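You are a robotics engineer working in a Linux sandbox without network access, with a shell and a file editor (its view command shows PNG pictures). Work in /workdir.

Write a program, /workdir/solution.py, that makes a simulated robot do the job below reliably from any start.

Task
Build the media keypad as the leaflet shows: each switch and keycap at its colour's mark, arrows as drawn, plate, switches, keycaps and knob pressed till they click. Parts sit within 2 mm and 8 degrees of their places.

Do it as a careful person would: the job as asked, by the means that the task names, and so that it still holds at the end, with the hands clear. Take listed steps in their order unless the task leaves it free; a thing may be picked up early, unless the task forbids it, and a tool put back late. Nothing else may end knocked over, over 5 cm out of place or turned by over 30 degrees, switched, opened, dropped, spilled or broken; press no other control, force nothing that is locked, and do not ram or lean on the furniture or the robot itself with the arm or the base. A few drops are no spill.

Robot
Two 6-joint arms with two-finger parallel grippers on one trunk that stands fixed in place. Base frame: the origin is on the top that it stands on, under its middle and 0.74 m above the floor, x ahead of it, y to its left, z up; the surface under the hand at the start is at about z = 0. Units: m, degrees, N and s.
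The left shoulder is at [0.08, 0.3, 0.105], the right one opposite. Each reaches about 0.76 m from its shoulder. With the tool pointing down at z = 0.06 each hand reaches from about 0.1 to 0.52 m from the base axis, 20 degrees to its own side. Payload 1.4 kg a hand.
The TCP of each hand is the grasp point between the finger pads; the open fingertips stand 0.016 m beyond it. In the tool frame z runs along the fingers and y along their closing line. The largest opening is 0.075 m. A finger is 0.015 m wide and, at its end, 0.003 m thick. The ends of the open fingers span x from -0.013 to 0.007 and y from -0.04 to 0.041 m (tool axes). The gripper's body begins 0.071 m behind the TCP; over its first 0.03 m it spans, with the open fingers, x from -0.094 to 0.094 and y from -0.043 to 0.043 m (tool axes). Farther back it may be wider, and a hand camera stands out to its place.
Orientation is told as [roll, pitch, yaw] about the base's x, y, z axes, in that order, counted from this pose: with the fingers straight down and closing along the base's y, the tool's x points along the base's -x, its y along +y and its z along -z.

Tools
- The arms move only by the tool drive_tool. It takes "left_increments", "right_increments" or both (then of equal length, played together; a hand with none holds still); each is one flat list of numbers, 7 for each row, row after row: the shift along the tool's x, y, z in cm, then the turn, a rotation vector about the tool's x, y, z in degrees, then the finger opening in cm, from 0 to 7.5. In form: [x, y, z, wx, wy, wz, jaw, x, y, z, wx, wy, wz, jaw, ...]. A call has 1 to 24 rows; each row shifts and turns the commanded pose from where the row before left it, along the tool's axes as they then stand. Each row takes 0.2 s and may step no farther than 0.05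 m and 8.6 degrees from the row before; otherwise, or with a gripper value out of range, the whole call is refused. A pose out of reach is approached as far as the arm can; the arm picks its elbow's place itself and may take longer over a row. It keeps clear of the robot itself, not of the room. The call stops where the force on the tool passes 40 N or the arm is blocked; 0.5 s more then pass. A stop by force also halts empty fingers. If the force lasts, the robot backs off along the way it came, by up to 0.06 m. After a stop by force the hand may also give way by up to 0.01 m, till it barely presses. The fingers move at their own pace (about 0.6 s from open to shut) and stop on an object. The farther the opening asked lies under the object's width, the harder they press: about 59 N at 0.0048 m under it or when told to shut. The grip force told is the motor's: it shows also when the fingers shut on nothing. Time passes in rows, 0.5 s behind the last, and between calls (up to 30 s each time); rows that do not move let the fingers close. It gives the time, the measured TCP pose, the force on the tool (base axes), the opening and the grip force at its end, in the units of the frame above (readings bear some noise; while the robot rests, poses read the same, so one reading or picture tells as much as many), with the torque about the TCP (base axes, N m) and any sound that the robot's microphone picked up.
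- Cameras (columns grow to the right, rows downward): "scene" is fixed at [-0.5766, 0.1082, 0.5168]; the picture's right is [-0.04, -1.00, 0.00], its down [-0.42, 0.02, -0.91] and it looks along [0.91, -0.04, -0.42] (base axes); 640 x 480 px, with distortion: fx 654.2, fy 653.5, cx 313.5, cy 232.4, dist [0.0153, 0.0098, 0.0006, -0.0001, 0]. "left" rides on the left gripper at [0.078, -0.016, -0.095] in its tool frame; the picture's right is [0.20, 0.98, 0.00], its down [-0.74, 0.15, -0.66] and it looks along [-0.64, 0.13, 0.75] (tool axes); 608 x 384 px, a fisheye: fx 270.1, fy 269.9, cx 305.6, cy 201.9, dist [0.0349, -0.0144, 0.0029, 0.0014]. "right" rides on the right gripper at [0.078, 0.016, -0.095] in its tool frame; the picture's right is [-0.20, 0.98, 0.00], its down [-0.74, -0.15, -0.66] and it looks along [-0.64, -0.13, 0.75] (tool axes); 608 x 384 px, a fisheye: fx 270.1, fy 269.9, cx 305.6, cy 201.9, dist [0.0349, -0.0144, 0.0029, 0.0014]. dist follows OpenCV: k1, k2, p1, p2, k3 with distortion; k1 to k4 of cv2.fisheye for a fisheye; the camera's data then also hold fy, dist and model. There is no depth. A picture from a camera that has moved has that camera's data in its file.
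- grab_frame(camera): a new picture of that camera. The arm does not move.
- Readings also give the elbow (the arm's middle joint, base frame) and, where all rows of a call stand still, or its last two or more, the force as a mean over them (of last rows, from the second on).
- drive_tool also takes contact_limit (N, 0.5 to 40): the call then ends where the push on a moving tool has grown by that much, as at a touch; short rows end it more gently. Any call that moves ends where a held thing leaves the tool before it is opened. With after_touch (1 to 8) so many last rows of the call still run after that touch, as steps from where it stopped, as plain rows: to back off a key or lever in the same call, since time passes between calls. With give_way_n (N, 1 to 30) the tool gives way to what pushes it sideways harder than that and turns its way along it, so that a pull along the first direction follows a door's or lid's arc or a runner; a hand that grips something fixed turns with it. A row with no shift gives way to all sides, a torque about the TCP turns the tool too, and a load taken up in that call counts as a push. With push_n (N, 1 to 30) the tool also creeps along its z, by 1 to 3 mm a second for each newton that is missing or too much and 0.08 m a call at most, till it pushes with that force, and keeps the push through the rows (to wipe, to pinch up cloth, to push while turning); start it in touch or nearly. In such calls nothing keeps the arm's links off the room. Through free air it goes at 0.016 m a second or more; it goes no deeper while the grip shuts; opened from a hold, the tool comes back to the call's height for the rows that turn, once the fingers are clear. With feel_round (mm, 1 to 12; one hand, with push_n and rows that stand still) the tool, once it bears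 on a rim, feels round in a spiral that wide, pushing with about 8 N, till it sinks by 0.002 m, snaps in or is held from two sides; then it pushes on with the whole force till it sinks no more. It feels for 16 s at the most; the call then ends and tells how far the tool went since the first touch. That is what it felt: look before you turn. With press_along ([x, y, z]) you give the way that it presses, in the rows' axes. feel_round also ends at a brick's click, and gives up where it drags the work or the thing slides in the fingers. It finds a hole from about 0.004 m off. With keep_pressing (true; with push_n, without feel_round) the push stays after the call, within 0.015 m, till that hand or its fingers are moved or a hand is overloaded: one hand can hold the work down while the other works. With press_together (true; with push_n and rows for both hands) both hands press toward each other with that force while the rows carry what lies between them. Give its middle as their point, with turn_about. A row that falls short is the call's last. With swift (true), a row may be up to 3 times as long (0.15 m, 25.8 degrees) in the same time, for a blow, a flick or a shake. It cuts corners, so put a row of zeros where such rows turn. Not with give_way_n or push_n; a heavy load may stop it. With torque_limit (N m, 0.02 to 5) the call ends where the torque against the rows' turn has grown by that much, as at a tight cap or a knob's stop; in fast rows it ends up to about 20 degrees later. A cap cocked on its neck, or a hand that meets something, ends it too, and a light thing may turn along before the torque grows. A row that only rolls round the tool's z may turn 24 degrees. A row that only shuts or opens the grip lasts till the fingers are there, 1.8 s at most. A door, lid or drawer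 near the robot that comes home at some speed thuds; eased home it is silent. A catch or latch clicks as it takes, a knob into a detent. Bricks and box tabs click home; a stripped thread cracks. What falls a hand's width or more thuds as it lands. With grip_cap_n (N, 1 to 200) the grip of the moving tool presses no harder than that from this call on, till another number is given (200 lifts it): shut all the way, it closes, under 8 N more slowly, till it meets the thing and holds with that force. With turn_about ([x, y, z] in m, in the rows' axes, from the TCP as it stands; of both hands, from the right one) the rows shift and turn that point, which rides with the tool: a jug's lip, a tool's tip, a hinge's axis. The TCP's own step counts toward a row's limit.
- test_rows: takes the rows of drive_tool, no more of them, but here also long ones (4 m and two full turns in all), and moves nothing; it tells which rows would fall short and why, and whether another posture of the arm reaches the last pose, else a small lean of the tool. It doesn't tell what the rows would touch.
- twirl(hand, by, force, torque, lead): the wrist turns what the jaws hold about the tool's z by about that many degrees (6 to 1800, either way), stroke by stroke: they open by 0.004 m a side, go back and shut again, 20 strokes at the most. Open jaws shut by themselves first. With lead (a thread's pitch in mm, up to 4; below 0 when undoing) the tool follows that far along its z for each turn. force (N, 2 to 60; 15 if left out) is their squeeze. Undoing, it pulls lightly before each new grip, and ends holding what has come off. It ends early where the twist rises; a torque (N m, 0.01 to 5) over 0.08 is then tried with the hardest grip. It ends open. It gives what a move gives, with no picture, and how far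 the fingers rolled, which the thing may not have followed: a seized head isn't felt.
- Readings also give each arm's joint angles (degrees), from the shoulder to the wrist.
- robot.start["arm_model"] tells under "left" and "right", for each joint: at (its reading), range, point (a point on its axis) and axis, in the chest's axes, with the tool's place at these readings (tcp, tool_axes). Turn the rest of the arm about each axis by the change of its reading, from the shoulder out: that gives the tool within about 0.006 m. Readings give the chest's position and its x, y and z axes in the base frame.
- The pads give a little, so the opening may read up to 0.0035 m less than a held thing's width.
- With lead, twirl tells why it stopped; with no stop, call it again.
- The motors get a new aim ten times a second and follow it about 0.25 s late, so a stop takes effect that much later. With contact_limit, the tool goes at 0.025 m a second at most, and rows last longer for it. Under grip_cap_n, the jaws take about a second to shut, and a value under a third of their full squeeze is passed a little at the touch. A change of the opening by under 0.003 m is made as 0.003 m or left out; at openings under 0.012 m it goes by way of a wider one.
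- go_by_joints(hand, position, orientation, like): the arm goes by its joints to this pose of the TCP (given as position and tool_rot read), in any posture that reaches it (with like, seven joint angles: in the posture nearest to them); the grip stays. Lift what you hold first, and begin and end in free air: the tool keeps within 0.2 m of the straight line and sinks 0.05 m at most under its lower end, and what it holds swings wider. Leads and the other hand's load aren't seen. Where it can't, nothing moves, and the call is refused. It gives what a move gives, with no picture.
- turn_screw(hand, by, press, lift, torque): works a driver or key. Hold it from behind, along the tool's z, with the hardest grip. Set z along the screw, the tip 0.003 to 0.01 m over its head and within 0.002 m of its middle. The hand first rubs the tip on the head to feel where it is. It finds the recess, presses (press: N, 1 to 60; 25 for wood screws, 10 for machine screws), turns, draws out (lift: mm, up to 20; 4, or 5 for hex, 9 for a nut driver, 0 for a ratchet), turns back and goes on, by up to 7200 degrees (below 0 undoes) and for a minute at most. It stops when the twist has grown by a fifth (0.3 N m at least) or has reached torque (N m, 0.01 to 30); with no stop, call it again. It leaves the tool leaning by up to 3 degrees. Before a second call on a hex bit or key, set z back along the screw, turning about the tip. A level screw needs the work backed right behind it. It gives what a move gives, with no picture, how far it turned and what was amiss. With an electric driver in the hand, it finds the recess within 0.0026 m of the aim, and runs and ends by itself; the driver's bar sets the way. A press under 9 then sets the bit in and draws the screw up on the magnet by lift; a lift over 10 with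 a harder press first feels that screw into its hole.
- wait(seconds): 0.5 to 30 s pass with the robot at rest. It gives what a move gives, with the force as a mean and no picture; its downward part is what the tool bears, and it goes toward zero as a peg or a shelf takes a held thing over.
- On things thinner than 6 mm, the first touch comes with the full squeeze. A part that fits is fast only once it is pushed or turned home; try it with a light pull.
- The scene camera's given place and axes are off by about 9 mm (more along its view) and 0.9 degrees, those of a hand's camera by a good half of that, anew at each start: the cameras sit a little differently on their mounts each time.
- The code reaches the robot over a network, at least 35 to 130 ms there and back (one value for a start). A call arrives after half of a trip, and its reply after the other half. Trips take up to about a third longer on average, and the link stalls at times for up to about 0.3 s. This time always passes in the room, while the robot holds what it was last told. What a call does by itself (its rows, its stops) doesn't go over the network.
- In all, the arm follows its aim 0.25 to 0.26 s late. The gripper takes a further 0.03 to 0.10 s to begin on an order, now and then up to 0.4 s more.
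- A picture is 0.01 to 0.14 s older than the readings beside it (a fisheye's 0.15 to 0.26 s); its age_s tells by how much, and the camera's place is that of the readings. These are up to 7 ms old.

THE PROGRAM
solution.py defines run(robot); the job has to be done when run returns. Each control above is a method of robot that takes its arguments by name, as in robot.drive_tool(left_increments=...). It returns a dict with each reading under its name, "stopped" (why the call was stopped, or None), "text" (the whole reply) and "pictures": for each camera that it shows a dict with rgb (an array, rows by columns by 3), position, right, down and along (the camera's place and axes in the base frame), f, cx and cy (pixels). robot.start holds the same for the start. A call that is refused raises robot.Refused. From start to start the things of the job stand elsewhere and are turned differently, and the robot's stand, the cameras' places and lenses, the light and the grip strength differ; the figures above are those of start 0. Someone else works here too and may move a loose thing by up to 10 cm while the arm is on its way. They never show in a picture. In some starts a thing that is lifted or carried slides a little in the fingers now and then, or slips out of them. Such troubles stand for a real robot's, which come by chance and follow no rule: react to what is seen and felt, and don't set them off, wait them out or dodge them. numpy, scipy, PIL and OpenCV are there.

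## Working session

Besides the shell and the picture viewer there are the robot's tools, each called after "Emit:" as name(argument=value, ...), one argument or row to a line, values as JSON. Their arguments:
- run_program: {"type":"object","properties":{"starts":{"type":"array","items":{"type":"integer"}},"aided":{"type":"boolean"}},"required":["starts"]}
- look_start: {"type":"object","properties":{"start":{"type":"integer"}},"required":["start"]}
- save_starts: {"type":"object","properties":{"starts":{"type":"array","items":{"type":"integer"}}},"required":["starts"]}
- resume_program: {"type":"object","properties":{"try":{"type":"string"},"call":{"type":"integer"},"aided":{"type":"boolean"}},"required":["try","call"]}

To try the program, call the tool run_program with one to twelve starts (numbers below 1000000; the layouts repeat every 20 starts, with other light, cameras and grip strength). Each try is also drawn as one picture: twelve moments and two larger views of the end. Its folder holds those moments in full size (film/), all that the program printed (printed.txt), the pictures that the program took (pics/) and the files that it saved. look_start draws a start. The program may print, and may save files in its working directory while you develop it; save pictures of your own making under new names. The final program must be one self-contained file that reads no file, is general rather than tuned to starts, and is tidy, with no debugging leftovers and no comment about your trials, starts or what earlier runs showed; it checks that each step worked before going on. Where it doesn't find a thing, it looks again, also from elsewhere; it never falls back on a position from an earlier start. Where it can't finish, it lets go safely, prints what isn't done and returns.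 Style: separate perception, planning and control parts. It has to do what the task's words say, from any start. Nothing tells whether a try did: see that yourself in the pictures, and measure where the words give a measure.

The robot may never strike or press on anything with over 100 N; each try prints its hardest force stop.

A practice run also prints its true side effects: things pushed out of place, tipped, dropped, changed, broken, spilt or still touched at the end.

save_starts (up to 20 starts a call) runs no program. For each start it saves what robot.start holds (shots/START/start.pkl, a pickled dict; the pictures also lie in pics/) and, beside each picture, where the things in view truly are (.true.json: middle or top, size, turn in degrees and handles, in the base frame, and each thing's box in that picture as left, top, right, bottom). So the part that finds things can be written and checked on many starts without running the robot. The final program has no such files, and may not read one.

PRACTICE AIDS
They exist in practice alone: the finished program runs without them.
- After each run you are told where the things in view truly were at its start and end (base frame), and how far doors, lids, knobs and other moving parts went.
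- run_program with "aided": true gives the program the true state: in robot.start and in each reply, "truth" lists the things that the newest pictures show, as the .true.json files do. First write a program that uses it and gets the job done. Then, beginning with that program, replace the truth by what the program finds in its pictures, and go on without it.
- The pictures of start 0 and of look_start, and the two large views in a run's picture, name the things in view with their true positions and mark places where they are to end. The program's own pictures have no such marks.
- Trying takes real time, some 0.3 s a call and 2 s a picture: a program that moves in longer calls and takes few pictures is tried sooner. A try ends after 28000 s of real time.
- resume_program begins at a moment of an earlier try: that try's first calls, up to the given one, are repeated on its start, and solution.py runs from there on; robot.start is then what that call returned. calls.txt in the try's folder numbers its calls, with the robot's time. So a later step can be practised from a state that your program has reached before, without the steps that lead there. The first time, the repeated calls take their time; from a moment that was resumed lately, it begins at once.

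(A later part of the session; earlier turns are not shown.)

```bash
cd /workdir; grep -n -E "TRY|press|SEATED|HITCH|GRIP|snap|click|STOP|stop" runs/026_start140/notes.txt | cut -c1-220 | head -150; ls runs/026_start140
```

```text
36:[67 100] GRIP circuit board 10.6 [-0.55  0.14 -0.32]
63:[85 124] TRY circuit board [0. 0.] True [-1.4 -0.9  2.1 -0.9  1.4  0. ] F [-3.9  3.1  2. ]
64:[86 124]   press 6.0 [-0.5  1.5  6.6] 0
67:[94 130] SEATED circuit board (True, False) [-0.5  0.   0.8 -0.7 -0.1  0.1] [372.  93.  25.] yaw -58 tilt 0
76:[112 152] GRIP switch plate 50.9 [-0.57 -0.2  -0.76]
103:[131 177] TRY switch plate [0. 0.] True [-1.2  0.3  1.9 -0.   1.2 -0.1] F [-1.7  2.   3.1]
104:[132 178]   press 6.0 [ 0.4 -1.7  8.5] 0
105:[133 178]   press 9.7 [ 0.2 -0.1 11.5] 0
106:[134 180]   press 13.4 [-0.9  1.4 14.1] 0
107:[135 180]   press 17.1 [-1.7  0.9 18.5] 0
108:[136 181] TEXT None heard: snap
109:[136 181]   press 20.8 [-1.4  0.3 22.6] 1
111:[142 187] SEATED switch plate (True, True) [-1.  -0.1  1.   0.7  0.2 -0.1] [371.  94.  19.] yaw -58 tilt 0
126:[160 210] GRIP red key switch 13.3 [ 1.66 -2.35  1.61]
145:[176 229] TEXT stopped in row 5 (left hand): the force on the tool passed its limit at 40 N (the readings are from after the stop); the commanded pose is now the measured one heard: pop | stops so far: 1, the hardest
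150:[180 232] HITCH the red key switch slipped out of the fingers
184:[218 280] GRIP red key switch 13.5 [1.32 0.34 1.41]
185:[219 282] TEXT stopped in row 5 (left hand): the held thing left the tool; the commanded pose is now the measured one stopped in row 5 (left hand): the held thing left the tool; the commanded pose is now the measured
190:[223 285] HITCH the red key switch slipped out of the fingers
206:[237 306] leg red key switch left cost 147.47 0.17 tilt 90.0 to [300.    30.     5.88] STOPOVER
214:[253 325] GRIP red key switch 14.4 [ 0.01 -0.63  0.46]
223:[256 328] leg red key switch left cost 147.62 0.0 tilt 89.71 to [250.   -20.     5.88] STOPOVER
238:[260 335] HITCH something lies where the part was to be set down
239:[260 335] leg red key switch left cost 147.63 0.0 tilt 89.97 to [250.   -30.     5.88] STOPOVER
255:[272 354] leg red key switch right cost 138.22 10.02 tilt 60.0 to [250.    40.     1.03] STOPOVER
269:[288 377] GRIP red key switch 14.4 [-0.24  0.16  0.06]
280:[291 379] leg red key switch right cost 128.87 0.0 tilt 62.22 to [250.   -70.     1.03] STOPOVER
315:[316 416] GRIP red key switch 14.4 [-0.44  0.6  -0.56]
335:[331 434] TRY red key switch [0. 0.] True [-0.6 -0.7  0.7 -1.1  0.8  0.3] F [-0.6  0.7  2.3]
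336:[332 435]   press 6.0 [-0.2 -0.5  6.4] 0
337:[333 436]   press 9.7 [ 0.3 -0.2 10.1] 0
338:[334 437]   press 13.4 [-0.1  0.  15.3] 0
339:[335 438] TEXT None heard: snap
340:[335 438]   press 17.1 [ 0.   0.5 18.3] 1
345:[341 443] SEATED red key switch (True, True) [ 0.5  0.3  1.   1.3 -1.4  0.6] [338. 148.  24.] yaw 33 tilt 0
358:[358 464] GRIP yellow key switch 13.3 [-0.29 -0.03 -0.03]
380:[375 482] TRY yellow key switch [0. 0.] True [-1.2 -0.5  1.1 -0.6  1.2 -0.1] F [-0.1  0.1  2.7]
381:[376 483]   press 6.0 [0.  0.2 6. ] 0
382:[377 484] TEXT None heard: snap
383:[377 484]   press 9.7 [-0.5 -0.2 11. ] 1
386:[383 488] SEATED yellow key switch (True, True) [-0.3 -0.3 -0.2 -1.   1.5 -0.7] [350. 129.  24.] yaw 32 tilt 0
396:[403 510] GRIP green key switch 13.3 [ 0.5  -0.83  0.52]
419:[422 532] TRY green key switch [0. 0.] True [-0.8 -0.2  0.1 -0.6  1.   0. ] F [-3.8  2.2  0.3]
420:[423 533] TEXT None heard: snap
421:[423 533]   press 6.0 [ 0.8 -1.3  8. ] 1
424:[429 537] SEATED green key switch (True, True) [ 0.6 -0.1 -1.  -0.8 -0.2 -0.3] [362. 109.  24.] yaw 122 tilt 0
438:[442 552] GRIP blue key switch 13.5 [ 0.03  0.31 -0.44]
462:[460 572] TRY blue key switch [0. 0.] True [-0.5 -0.3  0.5 -0.5  1.  -0. ] F [-1.1  0.1  1.9]
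463:[461 573] TEXT None heard: snap
464:[461 573]   press 6.0 [0.8 0.3 7.7] 1
467:[467 578] SEATED blue key switch (True, True) [-0.1  0.2 -0.   0.7  0.3 -0.2] [374.  90.  24.] yaw 32 tilt 0
480:[487 599] GRIP purple key switch 13.9 [-0.64  0.18 -0.59]
500:[509 622] TRY purple key switch [0. 0.] True [-0.5  0.   0.5 -0.4  0.3 -0.1] F [-2.7  2.3  1.4]
501:[510 624]   press 6.0 [ 0.6 -0.6  6.6] 0
502:[511 625] TEXT None heard: snap
503:[511 625]   press 9.7 [ 1.9 -1.1 13.3] 1
506:[517 630] SEATED purple key switch (True, True) [ 0.3  0.  -0.8 -0.2  0.3  0. ] [386.  70.  24.] yaw 32 tilt 0
520:[531 647] GRIP red keycap 16.7 [-0.07  0.52  0.35]
537:[549 667] TRY red keycap [0. 0.] True [-0.6  0.   0.2 -0.6  0.2  0.2] F [-0.4  0.3  1.9]
538:[550 668]   press 6.0 [-0.8  0.5  5.5] 0
539:[551 669] TEXT None heard: snap
540:[551 669]   press 9.7 [-0.6 -0.6 10.3] 1
543:[557 674] SEATED red keycap (True, True) [-0.  -0.4 -0.9 -1.8 -0.8 -0.4] [338. 148.  36.] yaw -58 tilt 0
544:[557 674] leg yellow keycap right cost 23.63 3.73 tilt 15.0 to [300.   0.   0.] STOPOVER
556:[568 691] HITCH the right arm was stopped on its way
563:[574 699] leg yellow keycap right cost 25.9 6.5 tilt 0.0 to [260.  30.   0.] STOPOVER
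573:[589 716] GRIP yellow keycap 16.9 [-0.16 -0.74 -0.5 ]
577:[592 718] leg yellow keycap right cost 19.8 0.0 tilt 1.5 to [260.  30.   0.] STOPOVER
588:[596 724] HITCH something lies where the part was to be set down
589:[596 724] leg yellow keycap right cost 19.8 0.0 tilt 1.31 to [300.   0.   0.] STOPOVER
599:[600 730] HITCH something lies where the part was to be set down
600:[600 730] leg yellow keycap right cost 19.82 0.0 tilt 1.36 to [250. -70.   0.] STOPOVER
607:[604 736] HITCH something lies where the part was to be set down
608:[604 736] leg yellow keycap right cost 20.1 0.0 tilt 1.63 to [350. -40.   0.] STOPOVER
615:[608 742] HITCH something lies where the part was to be set down
616:[608 742] leg yellow keycap right cost 19.91 0.0 tilt 2.06 to [280.  30.   0.] STOPOVER
642:[633 777] GRIP yellow keycap 17.1 [-0.86  0.92  0.15]
663:[649 793] TRY yellow keycap [0. 0.] True [-0.7 -0.1  1.  -0.3  1.   0.1] F [-1.9  1.5  0.8]
664:[650 794]   press 6.0 [-1.   0.4  5.9] 0
665:[651 795] TEXT None heard: snap
666:[651 795]   press 9.7 [ 0.8 -0.3  9.4] 1
670:[657 800] SEATED yellow keycap (True, True) [-0.7 -0.1  0.2 -0.4  1.2  0.3] [350. 129.  36.] yaw -58 tilt 0
683:[671 815] GRIP green keycap 16.7 [-0.29  0.3   0.17]
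703:[693 838] TRY green keycap [0. 0.] True [-1.  -0.4  0.3 -0.5  0.2  0.3] F [-1.6  0.9  2.3]
704:[694 839]   press 6.0 [ 1.  -0.8  8.3] 0
705:[695 840] TEXT None heard: snap
706:[695 840]   press 9.7 [ 1.2  0.1 11.1] 1
710:[701 845] SEATED green keycap (True, True) [ 0.2  0.  -1.2 -0.7  0.5  0.3] [362. 109.  36.] yaw -58 tilt 0
711:[701 845] leg blue keycap right cost 19.71 0.0 tilt 0.0 to [250. -20.   0.] STOPOVER
723:[718 865] GRIP blue keycap 16.9 [ 0.17 -0.09 -0.09]
728:[721 868] leg blue keycap right cost 19.62 0.0 tilt 2.81 to [250. -20.   0.] STOPOVER
753:[748 906] GRIP blue keycap 17.1 [-0.08  0.9  -0.07]
773:[765 923] TRY blue keycap [0. 0.] True [-0.7 -0.1  0.1 -0.4  0.3  0.1] F [-1.1  0.6  4.1]
774:[766 924]   press 6.0 [-0.9  0.6  6.6] 0
775:[767 926] TEXT None heard: snap
776:[767 926]   press 9.7 [ 1.7 -0.4 12.1] 1
780:[773 931] SEATED blue keycap (True, True) [-0.2  0.  -1.  -0.7  1.6 -0.1] [374.  90.  36.] yaw -59 tilt 0
789:[789 948] GRIP purple keycap 16.7 [0.14 0.53 0.47]
804:[804 964] TRY purple keycap [0. 0.] True [-0.8 -0.4  0.7 -0.2  0.4 -0.2] F [0.2 0.9 2.6]
805:[805 965]   press 6.0 [ 0.5 -1.3  7. ] 0
806:[806 966] TEXT None heard: snap
807:[806 966]   press 9.7 [ 1.1 -2.1 12.5] 1
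810:[812 971] SEATED purple keycap (True, True) [ 0.4  0.  -0.8  0.2 -2.3 -0.4] [386.  70.  36.] yaw -58 tilt 0
819:[832 993] GRIP volume knob 20.3 [-0.01  0.39 -0.49]
833:[850 1010] TRY volume knob [0. 0.] True [-2.1 -0.3  1.2 -0.7  1.1  0.1] F [-3.7  3.2  1. ]
834:[851 1011]   press 6.0 [ 1.3 -0.9  6.7] 0
835:[852 1012]   press 9.7 [ 0.8 -1.2 12.4] 0
836:[853 1013] TEXT None heard: snap
837:[853 1013]   press 13.4 [-0.4  0.9 14.2] 1
841:[859 1018] SEATED volume knob (True, True) [-0.4  1.   0.5 -0.5  1.3  0.1] [402.  45.  31.] yaw -102 tilt 0
calls.txt
film
film.png
notes.txt
pics
printed.txt
rec.pkl
solution.py
```

```bash
cd /workdir; sed -n 108,206p runs/026_start140/notes.txt | cut -c1-330
```

```text
[136 181] TEXT None heard: snap
[136 181]   press 20.8 [-1.4  0.3 22.6] 1
[142 187]    fit switch plate len 1522 sup 0.91 like 0.00 m 0.6 
[142 187] SEATED switch plate (True, True) [-1.  -0.1  1.   0.7  0.2 -0.1] [371.  94.  19.] yaw -58 tilt 0
[142 187] leg red key switch left cost 3.86 3.83 tilt 0.0 to [337.06 150.05  14.28] SEAT
[143 188] route left [ 44.17  37.36  68.5   70.97  90.65 116.49] costs [2.]
[147 195]    fit keypad case len 240 sup 0.96 like 0.00 m 10.2 
[147 195]    fit red key switch len 116 sup 0.96 like 0.00 m 4.8 
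[147 195]    guess yellow [330.   7.] a62 d198 switch 1.21 s0.62 y-19 t131; switch 1.27 s0.63 y-15 t132; switch 1.53 s0.51 y-56 t135; switch 1.61 s0.69 y35 t105;
[147 195]    guess green [197. -85.] a249 d222 switch 0.57 s0.75 y33 t1; switch 0.58 s0.76 y31 t1; switch 0.60 s0.68 y33 t1; switch 0.67 s0.65 y126 t14;
[147 195] FOUND green key switch [197.4 -85.2   0.9] yaw 33 tilt 1 | true [200. -87.   9.] yaw -148 tilt 0
[147 195]    guess blue [291.  -7.] a189 d199 switch 0.38 s0.99 y34 t2; switch 0.39 s0.99 y34 t2; switch 0.40 s0.98 y33 t2; switch 0.63 s0.72 y124 t20;
[147 195] FOUND blue key switch [290.6  -7.    0.8] yaw 34 tilt 2 | true [293.  -9.   9.] yaw -56 tilt 0
[147 195]    guess black [196. -37.] a632 d235 knob 1.58 s0.51 y-79 t95; knob 1.77 s0.40 y1 t15; knob 1.78 s0.45 y72 t77; knob 1.83 s0.34 y93 t92;
[147 195]    guess black [369.   5.] a494 d195 knob 1.02 s0.39 y1 t3; knob 1.13 s0.39 y-125 t91; knob 1.15 s0.38 y-161 t90; knob 1.16 s0.27 y-135 t88;
[147 195]    guess red [369. -47.] a163 d168 switch 0.48 s0.96 y-15 t1; switch 0.48 s0.95 y75 t1; switch 0.49 s0.96 y75 t1; switch 0.66 s0.80 y76 t13;
[150 200]    fit red key switch len 183 sup 0.97 like 0.00 m 2.1 
[153 202]    fit red key switch len 180 sup 0.97 like 0.00 m 2.9 
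[160 210] GRIP red key switch 13.3 [ 1.66 -2.35  1.61]
[163 213]    fit red key switch len 127 sup 0.99 like 0.00 m 5.1 
[163 213]    fit green key switch len 112 sup 0.89 like 0.00 m 4.3 
[163 213]    fit blue key switch len 133 sup 0.98 like 0.00 m 1.6 
[163 213]    guess yellow [334.   7.] a159 d200 switch 0.81 s0.89 y-15 t2; switch 0.82 s0.87 y-14 t2; switch 0.83 s0.87 y75 t2; switch 0.89 s0.71 y85 t22;
[163 213] FOUND yellow key switch [334.2   8.    0.8] yaw -15 tilt 2 | true [336.   7.   9.] yaw -16 tilt 0
[163 213] HELD red key switch 13.3 [-1.1  0.2  1.2 -0.9 -1.9 -0. ]
[163 213] leg red key switch left cost 0.11 0.0 tilt 2.06 to [337.59 148.46  14.46] SEAT
[163 213] route left [ 32.74  21.16  89.95  70.25  89.75 -28.35] costs [2.]
[167 221]    fit red key switch len 140 sup 0.87 like 0.00 m 4.1 
[167 221]    fit keypad case len 768 sup 0.91 like 0.00 m 13.1 
[167 221]    fit purple keycap len 121 sup 0.98 like 0.00 m 1.0 
[167 221]    fit volume knob len 105 sup 1.00 like 0.00 m 7.6 
[167 221]    guess black [434. 278.] a301 d232 knob 1.66 s0.41 y-69 t83; knob 1.66 s0.40 y-94 t96; knob 1.68 s0.38 y-2 t90; knob 1.71 s0.45 y129 t89;
[170 224]    fit red key switch len 148 sup 0.79 like 0.00 m 5.1 
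[170 224]    fit red key switch len 118 sup 0.85 like 0.00 m 2.2 r0.13
[170 224]    fit keypad case len 734 sup 0.92 like 0.00 m 1.7 
[173 225]    fit red key switch len 110 sup 0.95 like 0.00 m 1.7 
[173 225]    fit keypad case len 685 sup 0.90 like 0.00 m 1.6 
[176 229] TEXT stopped in row 5 (left hand): the force on the tool passed its limit at 40 N (the readings are from after the stop); the commanded pose is now the measured one heard: pop | stops so far: 1, the hardest at 40 N | stopped in row 5 (left hand): the force on the tool passed its limit at 40 N (the readings are from aft
[180 232]    fit keypad case len 803 sup 0.96 like 0.00 m 23.1 
[180 232]    fit red key switch len 98 sup 1.00 like 0.00 m 9.6 
[180 232]    fit purple keycap len 120 sup 0.96 like 0.00 m 3.3 
[180 232]    fit volume knob len 102 sup 0.97 like 0.00 m 5.2 
[180 232] HITCH the red key switch slipped out of the fingers
[180 232] viewpoint [338.2  149.79  10.  ] left 0.0
[181 234] route left [22.   21.78 90.05 67.61 90.34 20.13] costs [2.]
[185 239]    fit keypad case len 1244 sup 0.88 like 0.00 m 3.5 
[185 239]    fit yellow key switch len 94 sup 0.85 like 0.00 m 3.2 
[185 239]    guess red [341. 149.] a149 d169 keycap 1.60 s0.00 y0 t0; keycap 1.60 s0.00 y30 t0; keycap 1.60 s0.00 y60 t0; switch 1.60 s0.00 y-150 t31;
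[185 239] viewpoint [133.64 155.39  10.  ] left 0.0
[185 239] route left [ 44.47 -17.16 130.14  66.42  89.85  42.59] costs [2.]
[189 244]    fit keypad case len 236 sup 0.94 like 0.00 m 2.6 
[189 244]    fit purple key switch len 93 sup 0.82 like 0.00 m 0.3 
[189 244]    fit red keycap len 139 sup 0.99 like 0.00 m 12.9 
[189 244]    fit green keycap len 110 sup 0.95 like 0.00 m 8.7 
[189 244]    arrow green keycap d216 f0.77 [0.97 0.89 0.87 0.88]
[189 244]    fit purple keycap len 123 sup 1.00 like 0.00 m 3.3 
[189 244] viewpoint [436.1  149.79  10.  ] left 0.0
[189 244] route left [14.23 38.26 65.09 75.96 90.48 42.51] costs [2.]
[193 249]    guess black [493. 149.] a211 d195 knob 1.78 s0.45 y75 t78; knob 2.02 s0.26 y114 t95; knob 2.06 s0.49 y-0 t98; knob 2.11 s0.46 y-9 t82;
[193 249] viewpoint [368.45 242.9   10.  ] left 0.0
[193 249] route left [ 6.76 22.89 88.59 67.95 90.65  5.02] costs [2.]
[197 254]    fit keypad case len 882 sup 0.87 like 0.00 m 2.1 
[197 254]    guess red [338. 137.] a237 d191 switch 0.63 s0.85 y-150 t22; switch 0.65 s0.85 y-150 t23; switch 1.60 s0.00 y0 t0; switch 1.60 s0.00 y30 t0;
[197 254] FOUND red key switch [337.8 149.1  16.9] yaw -150 tilt 23 | true [338. 148.  26.] yaw -58 tilt 24
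[197 254] leg red key switch left cost 1.41 1.38 tilt 0.0 to [335.18 148.37  15.52] SEAT
[198 256] route left [  50.1     3.67  118.02   54.61  112.1  -102.21] costs [2.]
[203 264]    fit keypad case len 1158 sup 0.89 like 0.00 m 32.9 
[203 264]    fit keypad case len 1158 sup 0.88 like 0.00 m 6.2 r0.13
[203 264]    fit red key switch len 96 sup 0.98 like 0.00 m 13.0 
[203 264]    fit yellow key switch len 103 sup 0.91 like 0.00 m 9.8 
[203 264]    fit green keycap len 35 sup 0.91 like 0.00 m 3.5 
[203 264]    fit volume knob len 51 sup 1.00 like 0.00 m 6.5 
[203 264]    guess black [237. 182.] a530 d215 knob 1.16 s0.41 y-166 t88; knob 1.25 s0.40 y151 t91; knob 1.28 s0.44 y-158 t91; knob 1.29 s0.35 y120 t91;
[203 264]    guess red [334. 147.] a181 d186 switch 0.81 s0.96 y-151 t23; switch 1.52 s0.00 y-120 t31; switch 1.52 s0.00 y-90 t31; switch 1.52 s0.00 y0 t78;
[206 268]    fit red key switch len 118 sup 0.92 like 0.00 m 10.7 
[209 269]    fit red key switch len 153 sup 0.91 like 0.00 m 1.5 
[218 280] GRIP red key switch 13.5 [1.32 0.34 1.41]
[219 282] TEXT stopped in row 5 (left hand): the held thing left the tool; the commanded pose is now the measured one stopped in row 5 (left hand): the held thing left the tool; the commanded pose is now the measured one
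[223 285]    fit keypad case len 1123 sup 0.92 like 0.00 m 152.5 
[223 285]    fit keypad case len 1133 sup 0.92 like 0.00 m 32.5 r0.13
[223 285]    fit keypad case len 1116 sup 0.92 like 0.00 m 8.6 r0.22
[223 285]    guess red [377. 200.] a73 d230 switch 1.82 s0.84 y-138 t93; switch 1.83 s0.97 y-169 t99; switch 1.88 s0.83 y-150 t93; switch 1.90 s0.99 y-161 t99;
[223 285] HITCH the red key switch slipped out of the fingers
[223 285] viewpoint [338.75 149.11  10.  ] left 0.0
[224 286] route left [18.53 16.43 97.27 65.72 90.37 46.8 ] costs [2.]
[229 295]    fit keypad case len 1351 sup 0.92 like 0.00 m 5.5 
[229 295] viewpoint [377.12 199.37  10.  ] left 0.0
[229 295] route left [13.   26.66 83.18 69.56 90.51 11.23] costs [2.]
[233 300]    fit keypad case len 1097 sup 0.96 like 0.00 m 2.0 
[233 300]    guess red [378. 199.] a75 d171 switch 1.35 s0.95 y-148 t100; switch 1.42 s0.92 y179 t100; switch 1.50 s0.85 y168 t100; switch 1.87 s0.67 y-108 t99;
[233 300]    guess black [486. 153.] a160 d235 knob 2.18 s0.71 y-1 t83; knob 2.39 s0.69 y159 t88; knob 2.81 s0.65 y-63 t81; knob 2.83 s0.63 y-150 t101;
[233 300] viewpoint [436.65 149.11  10.  ] left 0.0
[233 300] route left [13.   30.32 77.7  71.36 90.51 71.24] costs [2.]
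[237 306]    fit keypad case len 608 sup 0.90 like 0.00 m 4.9 
[237 306]    guess red [375. 199.] a112 d191 switch 0.79 s0.91 y-139 t99; switch 0.81 s0.91 y-147 t99; switch 0.82 s0.87 y-151 t98; switch 1.43 s0.40 y120 t81;
[237 306] FOUND red key switch [364.2 195.   10.3] yaw -150 tilt 99 | true [375. 199.   8.] yaw 17 tilt 99
[237 306]    guess black [495. 143.] a167 d188 knob 2.25 s0.40 y53 t103; knob 2.39 s0.36 y-83 t89; knob 2.44 s0.40 y-71 t91; knob 2.69 s0.39 y113 t84;
[237 306]    guess black [416. 260.] a527 d226 knob 0.52 s0.63 y66 t97; knob 0.53 s0.51 y137 t88; knob 0.55 s0.52 y145 t84; knob 0.56 s0.49 y140 t93;
[237 306] leg red key switch left cost 147.47 0.17 tilt 90.0 to [300.    30.     5.88] STOPOVER
```

View /workdir/runs/026_start140/film.png

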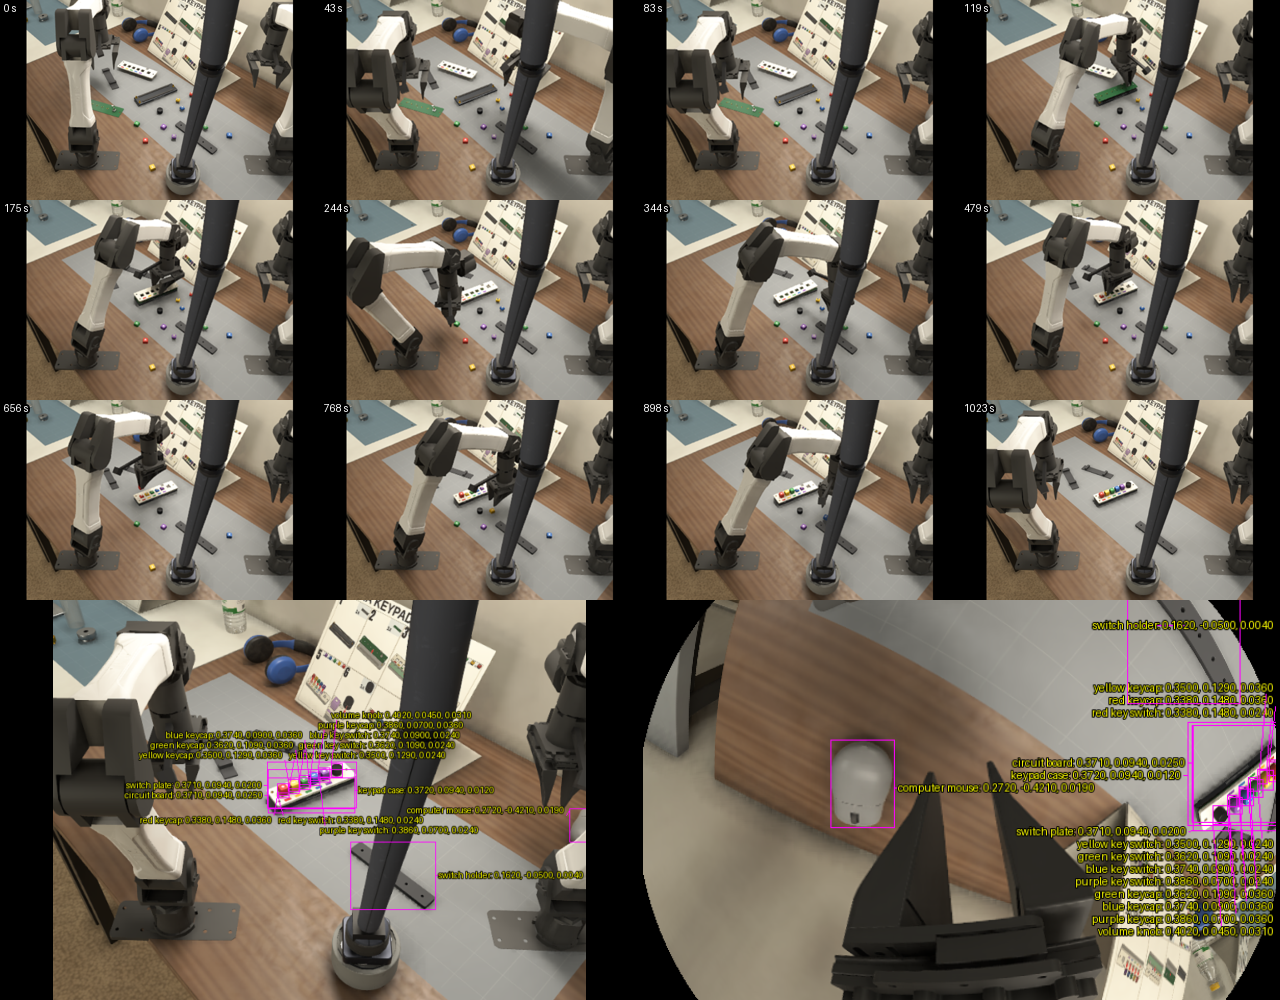

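```bash
cd /workdir/dev; cat raw.py; python raw.py 026_start140 left 155 182 | cut -c1-260; sed -n 160,185p ../runs/026_start140/calls.txt | cut -c1-250; grep -n "^\[176" ../runs/026_start140/notes.txt | cut -c1-900
```

```text
"""raw readings: python raw.py RUN side k0 k1"""
import sys
from lead import *
run,s,k0,k1=sys.argv[1],sys.argv[2],int(sys.argv[3]),int(sys.argv[4])
L=pickle.load(open(f'/workdir/runs/{run}/rec.pkl','rb')); a=leads(run)[s]; ch=Chain(s)
np.set_printoptions(precision=1,suppress=True,linewidth=200)
for r in a[(a[:,0]>=k0)&(a[:,0]<=k1)]:
    d=L[int(r[0])][2]; t=ch.tool(r[2:8]); c,ra=hand_balls(d[s+'_grip_width']*1000,ch.sign)
    print(int(r[0]),int(r[1]),'q',r[2:8],'lead',r[8:],'tip',apply(t,TIP),'F',d[s+'_contact_force'],'w',round(d[s+'_grip_width']*1000,1),'cl',ch.clearance(r[None,2:8],c,ra))
155 3 q [ 44.   40.7  71.9  66.2  90.2 116.6] lead [-0.2 -0.  -0.3  0.1 -0.  -0.1] tip [368.4 -53.1  10.8] F [0.2, -1.0, 0.2] w 29.1 cl [98.4]
156 3 q [ 44.   40.7  71.5  66.1  90.2 116.6] lead [-0.2 -0.   0.  -0.1 -0.  -0.1] tip [370.1 -54.7  12.6] F [0.2, -1.1, 0.8] w 29.1 cl [97.3]
157 3 q [ 43.9  40.9  71.9  66.3  90.2 116.6] lead [-0.1 -0.1 -0.3  0.1 -0.  -0.1] tip [368.3 -52.3   9.1] F [-1.2, 1.6, -0.5] w 29.1 cl [99.8]
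158 3 q [ 44.   40.7  72.   65.4  90.2 116.6] lead [-0.1 -0.  -0.4  0.6 -0.  -0.1] tip [370.7 -55.2  11. ] F [0.6, 0.4, 0.2] w 29.1 cl [98.]
159 3 q [ 43.9  40.7  71.9  65.9  90.2 116.6] lead [-0.1 -0.  -0.3 -0.  -0.  -0. ] tip [369.5 -54.   11.4] F [0.0, 0.4, 0.0] w 29.1 cl [98.1]
160 1 q [ 43.9  40.7  71.6  65.6  90.2 116.6] lead [-0.1 -0.  -0.   0.3  0.  -0.1] tip [371.6 -55.8  12.9] F [0.4, -1.2, 1.1] w 13.3 cl [97.3]
161 5 q [ 43.9  40.2  63.8  74.3  90.2 116.5] lead [-0.1 -1.1 -0.2  0.1 -0.  -0. ] tip [371.2 -55.   50.5] F [-0.1, 0.4, -1.3] w 13.3 cl [82.5]
162 1 q [ 43.9  40.2  63.8  74.3  90.2 116.5] lead [-0.1 -1.1 -0.2  0.1 -0.  -0. ] tip [371.2 -55.   50.6] F [0.8, -0.2, -0.4] w 13.3 cl [82.6]
164 24 q [ 32.7  20.8  90.4  70.   89.6 -28.4] lead [-0.1 -0.3 -0.1 -0.  -0.  -0.3] tip [338.9 145.1  63.9] F [-1.9, 1.4, -1.4] w 13.1 cl [115.4]
165 -1 q [ 32.7  20.8  90.5  70.   89.6 -28.4] lead [-0.1  0.1 -0.1  0.1 -0.   0. ] tip [338.8 145.   63.8] F [0.2, -0.2, -0.1] w 13.1 cl [115.4]
166 1 q [ 32.7  20.8  90.5  70.   89.6 -28.4] lead [-0.1  0.1 -0.1  0.1 -0.   0. ] tip [338.8 145.   63.8] F [1.3, -0.8, 0.2] w 13.1 cl [115.4]
168 3 q [ 33.   21.5  94.2  65.8  90.7 -28. ] lead [ 0.2  0.3  0.3 -0.3  0.3  0.4] tip [338.3 147.2  43.9] F [-1.9, 1.5, 0.3] w 13.1 cl [119.1]
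169 1 q [ 33.   21.5  94.2  65.8  90.7 -27.9] lead [ 0.2  0.3  0.3 -0.3  0.4  0.3] tip [338.3 147.1  43.9] F [-0.2, 0.6, 0.6] w 13.1 cl [119.1]
171 2 q [ 33.4  21.5  96.3  62.9  91.1 -27.3] lead [ 0.2 -0.3  1.  -0.7  0.3  0.2] tip [338.9 145.3  34.8] F [1.4, -0.2, 0.8] w 13.1 cl [121.9]
172 1 q [ 33.4  21.5  96.3  63.   91.1 -27.3] lead [ 0.2 -0.3  1.  -0.8  0.3  0.2] tip [338.7 145.4  34.8] F [0.2, -0.3, 0.5] w 13.1 cl [121.8]
174 3 q [ 33.4  21.5  96.7  62.4  90.8 -27.4] lead [ 0.1 -0.1 -0.   0.3  0.2  0.2] tip [338.3 144.9  32.7] F [0.4, -0.5, 0.6] w 13.1 cl [122.4]
175 3 q [ 33.3  21.4  96.8  62.2  91.  -27.4] lead [ 0.2 -0.1  0.   0.  -0.   0.2] tip [339.3 145.   32.7] F [-0.5, 1.2, -0.8] w 13.1 cl [122.9]
176 -2 q [ 33.6  20.8  96.3  62.8  90.9 -27.3] lead [-0.   0.  -0.1  0.1 -0.  -0. ] tip [339.  143.2  37.9] F [1.2, -0.4, 1.5] w 0.0 cl [122.2]
177 1 q [ 33.5  20.8  96.3  62.8  90.9 -27.3] lead [ 0.1  0.  -0.1  0.1 -0.  -0. ] tip [339.1 143.6  37.9] F [0.2, 0.6, 0.0] w 0.0 cl [122.1]
178 5 q [ 33.4  20.2  89.3  71.4  90.9 -27.3] lead [ 0.1 -1.1 -0.9  0.5 -0.  -0.1] tip [338.5 145.1  72.6] F [0.1, 0.1, -1.7] w 0.0 cl [112.2]
179 1 q [ 33.4  20.2  89.3  71.3  90.9 -27.3] lead [ 0.1 -1.1 -0.9  0.6 -0.  -0.1] tip [338.6 144.8  72.6] F [-0.7, -0.9, -1.3] w 0.0 cl [112.4]
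181 -1 q [ 33.4  20.2  89.4  71.2  90.7 -27.4] lead [-0.1 -0.  -0.1  0.2 -0.2 -0.4] tip [338.5 144.2  72.1] F [2.0, -1.4, 0.7] w 0.0 cl [112.7]
182 14 q [22.1 21.7 90.3 67.6 90.4 20.1] lead [-0.2  0.6  0.2 -0.2 -0.3  0.4] tip [357.3 164.1  58.1] F [-0.3, 0.0, 0.7] w 0.0 cl [134.3]
160 210.3 s drive_tool
161 211.9 s drive_tool
162 212.7 s drive_tool
163 212.8 s grab_frame
164 219.4 s drive_tool
165 220.2 s go_by_joints
166 221.0 s drive_tool
167 221.0 s grab_frame
168 222.7 s drive_tool
169 223.5 s drive_tool
170 223.5 s grab_frame
171 224.7 s drive_tool
172 225.4 s drive_tool
173 225.5 s grab_frame
174 226.8 s drive_tool
175 227.9 s drive_tool
176 229.3 s drive_tool
177 230.1 s drive_tool
178 231.7 s drive_tool
179 232.4 s drive_tool
180 232.5 s grab_frame
181 233.6 s go_by_joints
182 237.0 s drive_tool
183 237.8 s go_by_joints
184 238.6 s drive_tool
185 238.6 s grab_frame
145:[176 229] TEXT stopped in row 5 (left hand): the force on the tool passed its limit at 40 N (the readings are from after the stop); the commanded pose is now the measured one heard: pop | stops so far: 1, the hardest at 40 N | stopped in row 5 (left hand): the force on the tool passed its limit at 40 N (the readings are from after the stop); the commanded pose is now the measured one
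```

```bash
cd /workdir; cat src/h_control.py; grep -l "pop" runs/0*/notes.txt; grep -ho "heard: [a-z, ]*" runs/02*/notes.txt | sort | uniq -c
```

```text
# ======================================================================================
# Control
# ======================================================================================


class Arm(Hand):
    """Moves one arm. Goals are true poses; the aim is what the joints were last told."""

    STIFFNESS = np.array([80, 80, 80, 10, 10, 10]) * 1000 * DEG ** 2
    STICTION = np.array([0.1, 0.15, 0.2, 0.03, 0.06, 0.05])
    PULSE_GAIN = np.array([0.5, 0.6, 0.6, 0.45, 0.45, 0.45])
    FINE = (1, 3, 4, 5)     # the shoulder and the wrist, which suffice for the last millimetres

    def __init__(self, robot, belief, side):
        super().__init__(belief, side, robot.start)
        self.robot = robot
        self._aim_at(self.joints)
        self.jaws = 75.0
        self.reply = robot.start
        self.clicks = 0
        self.adrift = True

    @property
    def force(self):
        return np.array(self.reply[self.side + "_contact_force"])

    @property
    def lag(self):
        """By how much friction holds each joint back; the shoulder's grows with its load."""
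        reach = np.hypot(*(self.chain.tool(self.joints)[:2, 3] - self.chain.foot[:2]))
        return np.array([0.17, max(0.25, 0.0015 * reach), 0.42, 0.28, 0.24, 0.3])

    def _call(self, control, **arguments):
        """Tells whether the robot did all that it was asked to."""
        try:
            self._take(control(**arguments))
            if not self.reply["stopped"] and "out of reach" not in self.reply["text"]:
                return True
        except self.robot.Refused:
            pass
        self._aim_at(self.joints)
        self.adrift = True
        return False

    def _take(self, reply):
        self.reply = reply
        self.read(reply)
        note_reply(self, reply)
        heard = " ".join(line for line in reply["text"].lower().splitlines() if line.startswith("heard"))
        self.clicks += heard.count("snap") + heard.count("click")

    def _row(self, tool):
        """The next row toward a pose. The robot takes rows to two decimals, so the rest is carried on."""
        step = inverse(self.command) @ tool
        row = np.r_[step[:3, 3] / 10, spin_vector(step[:3, :3]) / DEG, self.jaws / 10].round(2)
        self.command = self.command @ pose(row[:3] * 10, spin(row[3:6] * DEG))
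        return row

    def _aim_at(self, joints):
        self.aim, self.command = joints, self.chain.tool(joints)

    def drive(self, aims, step=40.0):
        """Leads the aim through sets of joint angles, with a row or more for each. Tells whether all rows ran."""
        rows = []
        for aim in np.clip(aims, self.chain.LOW, self.chain.HIGH):
            way = self.chain.tool(np.linspace(self.aim, aim, 21))
            distance, angle = np.max([gap(*pair) for pair in zip(way, way[1:])], axis=0) * 20
            count = int(max(distance / step, angle / 7.5)) + 1
            rows += [self._row(tool) for tool in self.chain.tool(np.linspace(self.aim, aim, count + 1)[1:])]
            self.aim = aim
        for first in range(0, len(rows), 24):
            increments = {self.side + "_increments": np.ravel(rows[first:first + 24]).tolist()}
            if not self._call(self.robot.drive_tool, **increments):
                return False
        return True

    def run(self, path):
        """Leads the joints through a path of readings, each aim ahead by what friction holds back."""
        lead, lag, here, aims = self.aim - self.joints, self.lag, self.joints, []
        for joints in path:
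            way = joints - here
            lead = lead + np.clip(np.abs(way) / 0.3, 0, 1) * (lag * np.sign(way) - lead)
            aims.append(joints + lead)
            here = joints
        return self.drive(aims)

    def line(self, goal):
        """Moves straight to a true pose."""
        start = self.pose
        twist, (distance, angle) = twist_between(start, goal), gap(start, goal)
        shares = np.linspace(0, 1, int(max(distance / 8, angle / 2.5)) + 2)[1:]
        return self.run([self.joints_near(moved(start, twist * share), np.zeros(3)) for share in shares])

    def trim(self, goal, point, tolerances):
        """Brings a point of the tool to its place at a goal by short pulses, which move a stuck joint by little.

        It ends where the joints that hold still give way, since the hand then bears on something.
        """
        resting, elbow = (self.aim + self.joints) / 2, self.joints[2]
        for _ in range(8):
            miss = self.joints_near(goal, point, self.FINE) - self.joints
            off = np.abs(miss) > tolerances
            if not off.any() or elbow - self.joints[2] > 0.8:
                break
            pulse = np.sign(miss) * (self.lag + self.STICTION) + miss.clip(-0.6, 0.6) * (1 / self.PULSE_GAIN - 1)
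            resting = np.where(off, self.joints + miss, resting)
            if not self.drive([resting + off * pulse, resting, resting]):
                return False
        return True

    def sink(self, goal, point):
        """Lowers a point of the tool to its height at a goal by the shoulder alone, so that the wrist stays as it is."""
        way = self.joints_near(goal, point, self.FINE)[1] - self.joints[1]
        aims = np.tile(self.aim, (2, 1))
        aims[:, 1] = self.joints[1] + self.lag[1] + np.array([-0.1, way])
        return self.drive(aims, step=2.5)

    def push(self, point, force):
        """Presses with a point of the tool. Each joint is aimed ahead by what its share of the force bends it.

        Tells whether it could, since no aim may lie within the robot itself.
        """
        bend = self.chain.slopes(self.joints, point)[:3].T @ force / self.STIFFNESS
        aims = np.tile(self.joints + bend + self.lag * np.tanh(bend), (2, 1))
        return self.chain.clearance(aims, *hand_balls(self.opening, self.chain.sign)).min() > 4 and self.drive(aims, step=12)

    def relax(self):
        if self.adrift:
            self.align_aim(self.joints)
        self.drive([self.joints], step=20)

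    def align_aim(self, joints):
        """Tells the motors a pose outright, so that the aim is known again."""
        tool = self.chain.tool(np.clip(joints, self.chain.LOW, self.chain.HIGH))
        angles = Rotation.from_matrix(tool[:3, :3] @ POINTING_DOWN).as_euler("xyz", degrees=True).round()
        position = tool[:3, 3].round()
        aim = self.chain.joints(tool_pose(position, angles))
        goal = {"position": (position / 1000).tolist(), "orientation": angles.tolist(),
                "like": self.reply[self.side + "_joint angles"]}
        if self.chain.margin(aim) > 0 and self._call(self.robot.go_by_joints, hand=self.side, **goal):
            self._aim_at(aim)
            self.adrift = False

    def set_jaws(self, opening):
        self.jaws = float(np.clip(opening, 0, 75))
        self.drive([self.aim])

    def picture(self):
        self.drive([self.aim])
        reply = self.robot.grab_frame(camera=self.side)
        note_picture(self, reply)
        self.view = View(reply["pictures"][self.side])
        return self.view


runs/018_start48/notes.txt
runs/023_start98/notes.txt
runs/025_start126/notes.txt
runs/026_start140/notes.txt
runs/026_start179/notes.txt
      3 heard: pop
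      1 heard: pop 
    846 heard: snap
      1 heard: snap 
      2 heard: snap, snap
      4 heard: thud 
```

```bash
cd /workdir; for r in 018_start48 023_start98 025_start126 026_start179; do echo == $r; grep -n -B6 -A8 "pop" runs/$r/notes.txt | grep -v "   fit\|  guess" | cut -c1-260; done; cat dev/st.py; cat dev/hooks.py
```

```text
== 018_start48
289-[393 482] TRY yellow key switch [0. 0.] False [-1.3 -0.2  3.8 -1.2  1.7  0. ] F [0.7 0.4 4.8]
292-[399 488] TRY yellow key switch [0. 0.] False [-0.4 -0.2  3.  -0.9  1.  -0. ] F [-1.4 -2.6  1.8]
295:[404 493] TEXT stopped in row 3 (right hand): the held thing left the tool; the commanded pose is now the measured one heard: pop | stopped in row 3 (right hand): the held thing left the tool; the commanded pose is now the measured one
296-[405 494] HITCH the yellow key switch slipped out of the fingers
297-[405 494] viewpoint [ 300.18 -121.83   10.  ] right 0.0
298-[407 496] route right [27.72 16.26 96.71 69.29 91.79 30.42] worst 0.0 ends [0. 0.] bend [0. 0. 0. 0. 0. 0.]
301-[410 499]    arrow yellow keycap d233 f0.71 [0.98 0.37 0.94 0.35]
303-[410 499]    arrow green keycap d182 f0.93 [0.97 0.83 0.79 0.82]
== 023_start98
267-[292 359] TRY green key switch [0. 0.] True [ 0.9 -0.2  0.7  0.  -1.2 -0.2] F [-1.9  1.1  2.8]
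268-[293 360]   press 6.0 [-1.1 -0.3  6.5] 0
269-[294 362]   press 9.7 [-0.8 -0.2  9.6] 0
270-[295 362]   press 13.4 [ 0.6  1.  14.4] 0
271-[296 364] TEXT None heard: snap
272-[296 364]   press 17.1 [ 0.5 -0.6 17.1] 1
273:[297 365] TEXT None heard: pop
276-[302 369] SEATED green key switch (True, True) [ 0.6  0.3  1.6  0.9 -1.7 -0.4] [335. 277.  24.] yaw -76 tilt 0
277-[302 369] leg blue key switch left cost 0.85 0.0 tilt 0.0 to [310.39 272.01  14.72] SEAT
278-[303 370] route left [ 33.42   2.81 114.81  59.24  90.65 -96.46] costs [2.]
== 025_start126
490-[559 660]   press 6.0 [-0.2  0.4  5.6] 0
491-[560 662]   press 9.7 [ 1.7 -1.5 10.8] 0
492-[561 663]   press 13.4 [-0.4  0.3 13.3] 0
493-[562 664]   press 17.1 [ 0.6 -0.4 19.4] 0
494-[563 665] TEXT None heard: snap
495-[563 665]   press 20.8 [-1.1 -0.9 21.9] 1
496:[564 666] TEXT None heard: pop
499-[569 670] SEATED green key switch (True, True) [ 0.6  0.3  1.   0.9 -2.2 -0.4] [397.  77.  24.] yaw -63 tilt 0
500-[569 670] leg blue key switch left cost 5.15 4.29 tilt 0.0 to [384.47  96.58  14.46] SEAT
501-[570 672] route left [ 55.29  11.85 103.46  60.74  86.95 102.42] costs [2.]
== 026_start179
270-[276 336]   press 6.0 [ 0.6 -0.6  7.2] 0
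271-[277 338]   press 9.7 [ 0.4 -0.1 10.6] 0
272-[278 338]   press 13.4 [ 1.2  0.8 13.5] 0
273-[279 339]   press 17.1 [-0.2  0.4 19.4] 0
274-[280 340] TEXT None heard: snap
275-[280 340]   press 20.8 [-0.7 -0.8 21.6] 1
276:[281 342] TEXT None heard: pop
280-[286 346] SEATED red key switch (True, True) [-0.5  0.4 -0.2  2.9  0.5 -0.2] [ 187. -267.   24.] yaw 51 tilt 0
281-[286 346] leg yellow key switch right cost 7.5 0.49 tilt 15.0 to [ 200.54 -252.57   15.17] SEAT
282-[287 347] route right [ 23.74  14.17 106.62  65.02 104.43 -72.89] costs [2.]
"""statistics of grips and insertions: python st.py 018"""
import sys,re,glob,numpy as np,collections
np.set_printoptions(suppress=True,precision=1,linewidth=200)
def kind(s): return 'sw' if 'key switch' in s else 'cap' if 'keycap' in s else 'plate' if 'plate' in s else 'board' if 'board' in s else 'knob'
H=collections.defaultdict(list); T=collections.defaultdict(list); N=collections.defaultdict(list); S=collections.defaultdict(list)
vec=lambda s:[np.array(x.split(),float) for x in re.findall(r'\[([^\[\]]*)\]',s)[1:]]
for f in sorted(sum((glob.glob(f'/workdir/runs/{r}_start*/notes.txt') for r in sys.argv[1:]),[])):
    tries=[]
    for l in open(f):
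        if ' HELD ' in l: H[kind(l)].append(vec(l)[0])
        if ' TRY ' in l: tries.append((vec(l)[0],vec(l)[1],'True' in l))
        if ' SEATED ' in l:
            k=kind(l); N[k].append(len(tries)); S[k].append(vec(l)[0])
            T[k]+=[(i==len(tries)-1,*t) for i,t in enumerate(tries)]; tries=[]
        if ' HITCH ' in l or 'STOPOVER' in l: tries=[]
for k in H:
    a=np.array(H[k]); print(k,'held mean',a.mean(0),'sd',a.std(0),'z range',a[:,2].min(),a[:,2].max())
    print('   tries',sorted(collections.Counter(N[k]).items()),'seated sd',np.std(S[k],0))
    for last in (True,False):
        a=np.array([t[2] for t in T[k] if t[0]==last]); o=np.array([t[1] for t in T[k] if t[0]==last])
        if len(a): print('   last' if last else '   miss',len(a),'z pct',np.percentile(a[:,2],[0,10,50,90,100]),'xy-offset rms',np.sqrt(((a[:,:2]-o)**2).mean(0)))
import pickle as _pk, time as _time
np.set_printoptions(suppress=True,linewidth=200,precision=2)
TRUTH={}
class Recorder:
    def __init__(s,robot):
        s.robot=robot; s.start=robot.start; s.Refused=robot.Refused; s.log=[('start',{},s.strip(robot.start))]; s.now=0
        s.offline=getattr(robot,'offline',False) is True
        s.out=None if s.offline else open('notes.txt','w')
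        TRUTH.update({t['name']:t for t in robot.start.get('truth') or []})
    def strip(s,d):
        d=dict(d)
        if d.get('pictures'): d['pictures']={c:{**p,'rgb':cv2.imencode('.png',p['rgb'])[1]} for c,p in d['pictures'].items()}
        return d
    def __getattr__(s,name):
        def call(**kw):
            try: d=getattr(s.robot,name)(**kw)
            except s.Refused as e:
                s.log.append((name,kw,{'refused':str(e)})); note('REFUSED',name,str(e)[:200]); raise
            s.log.append((name,kw,d if s.offline else s.strip(d))); s.now=d.get('time',s.now); return d
        return call
    def save(s):
        if not s.offline: _pk.dump(s.log,open('rec.pkl','wb')); s.out.close()
REC=[None]; QUIET=[0]
def note(*a):
    r=REC[0]
    if r and len(r.log)<=QUIET[0]: return
    print('[%d %.0f]'%(len(r.log)-1,r.now) if r else '',*[round(float(x),2) if isinstance(x,(float,np.floating)) else x for x in a],file=r.out if r else None,flush=True)
SEEN=set()
def note_reply(arm,d):
    extra=[l for l in d['text'].split('\n') if l.strip() and not l.startswith(('time','left_','right_','chest','left joints','right joints','truth','No picture'))]
    extra=[l for l in extra if not('so far' in l and (l in SEEN or SEEN.add(l)))]
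    if extra or d['stopped']: note('TEXT',d['stopped'],' | '.join(extra)[:400])
def note_picture(arm,d):
    TRUTH.update({t['name']:t for t in d.get('truth') or []})
def run(robot):
    import traceback
    REC[0]=r=Recorder(robot); t0=_time.process_time()
    try: main(r)
    except Exception:
        if r.offline: raise
        print(traceback.format_exc()[-1500:])
    finally: r.save(); print('cpu',round(_time.process_time()-t0),'calls',len(r.log))
FITS=[]
def note_fit(hand,view,part,fit,m,rarity=0):
    r=REC[0]
    if r and r.offline: FITS.append((len(r.log)-1,part.name,view,fit,m))
    note('   fit',part.name,'len %.0f sup %.2f like %.2f m %.1f'%(fit.length,fit.support,getattr(fit,"likeness",0),m),"r%.2f"%rarity if rarity else "")
JOB=[None]; GUESSES=[]
def tr(n):
    t=TRUTH.get(n); return t and '%s yaw %d tilt %d'%(np.round(np.array(t['centre'])*1000),t['yaw'],t.get('tilt',0))
def yaw_of(f): return np.degrees(np.arctan2(f[1,0],f[0,0]))
def note_found(part): note('FOUND',part.name,part.pose[:3,3].round(1),'yaw %.0f tilt %.0f'%(yaw_of(part.pose),tilt(part.pose)),'| true',tr(part.name))
def note_guesses(look,blob,results):
    r=REC[0]
    if r and r.offline: GUESSES.append((len(r.log)-1,look,blob,results))
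    note('   guess',blob and '%s %s a%.0f d%.0f'%(blob.tone,blob.at(8)[:2].round(),blob.area,blob.distance),*['%s %.2f s%.2f y%.0f t%.0f;'%(p.name.split()[-1],f,ft.support,yaw_of(look.camera@ft.pose),tilt(look.camera@ft.pose)) for f,p,ft in results[:4]])
def tw(t): return np.r_[t[:3],t[3:]/DEG].round(1)
def note_held(leg,part): note('HELD',part.name,leg.arm.opening,tw(twist_between(inverse(leg.grasp),part.frame)))
def note_try(job,leg,part,offset,entered): note('TRY',part.name,offset.round(1),entered,tw(twist_between(leg.seat,inverse(job.keypad.pose)@part.pose)),'F',leg.arm.force)
def note_seated(part,seen,miss): note('SEATED',part.name,seen,tw(miss),tr(part.name))
ARROWS=[]
def note_arrow(part,distance,facing,scores):
    ARROWS.append((part.name,distance,facing,scores)); note('   arrow',part.name,'d%.0f f%.2f'%(distance,facing),np.round(scores,2))
def note_leaflet(l,best): note('LEAFLET',l.frame is not None and (l.frame[:2,3].round(),round(yaw_of(l.frame)),'centre',apply(l.frame,(96,0,0))[:2].round()),best,'| true',tr('leaflet'))
```

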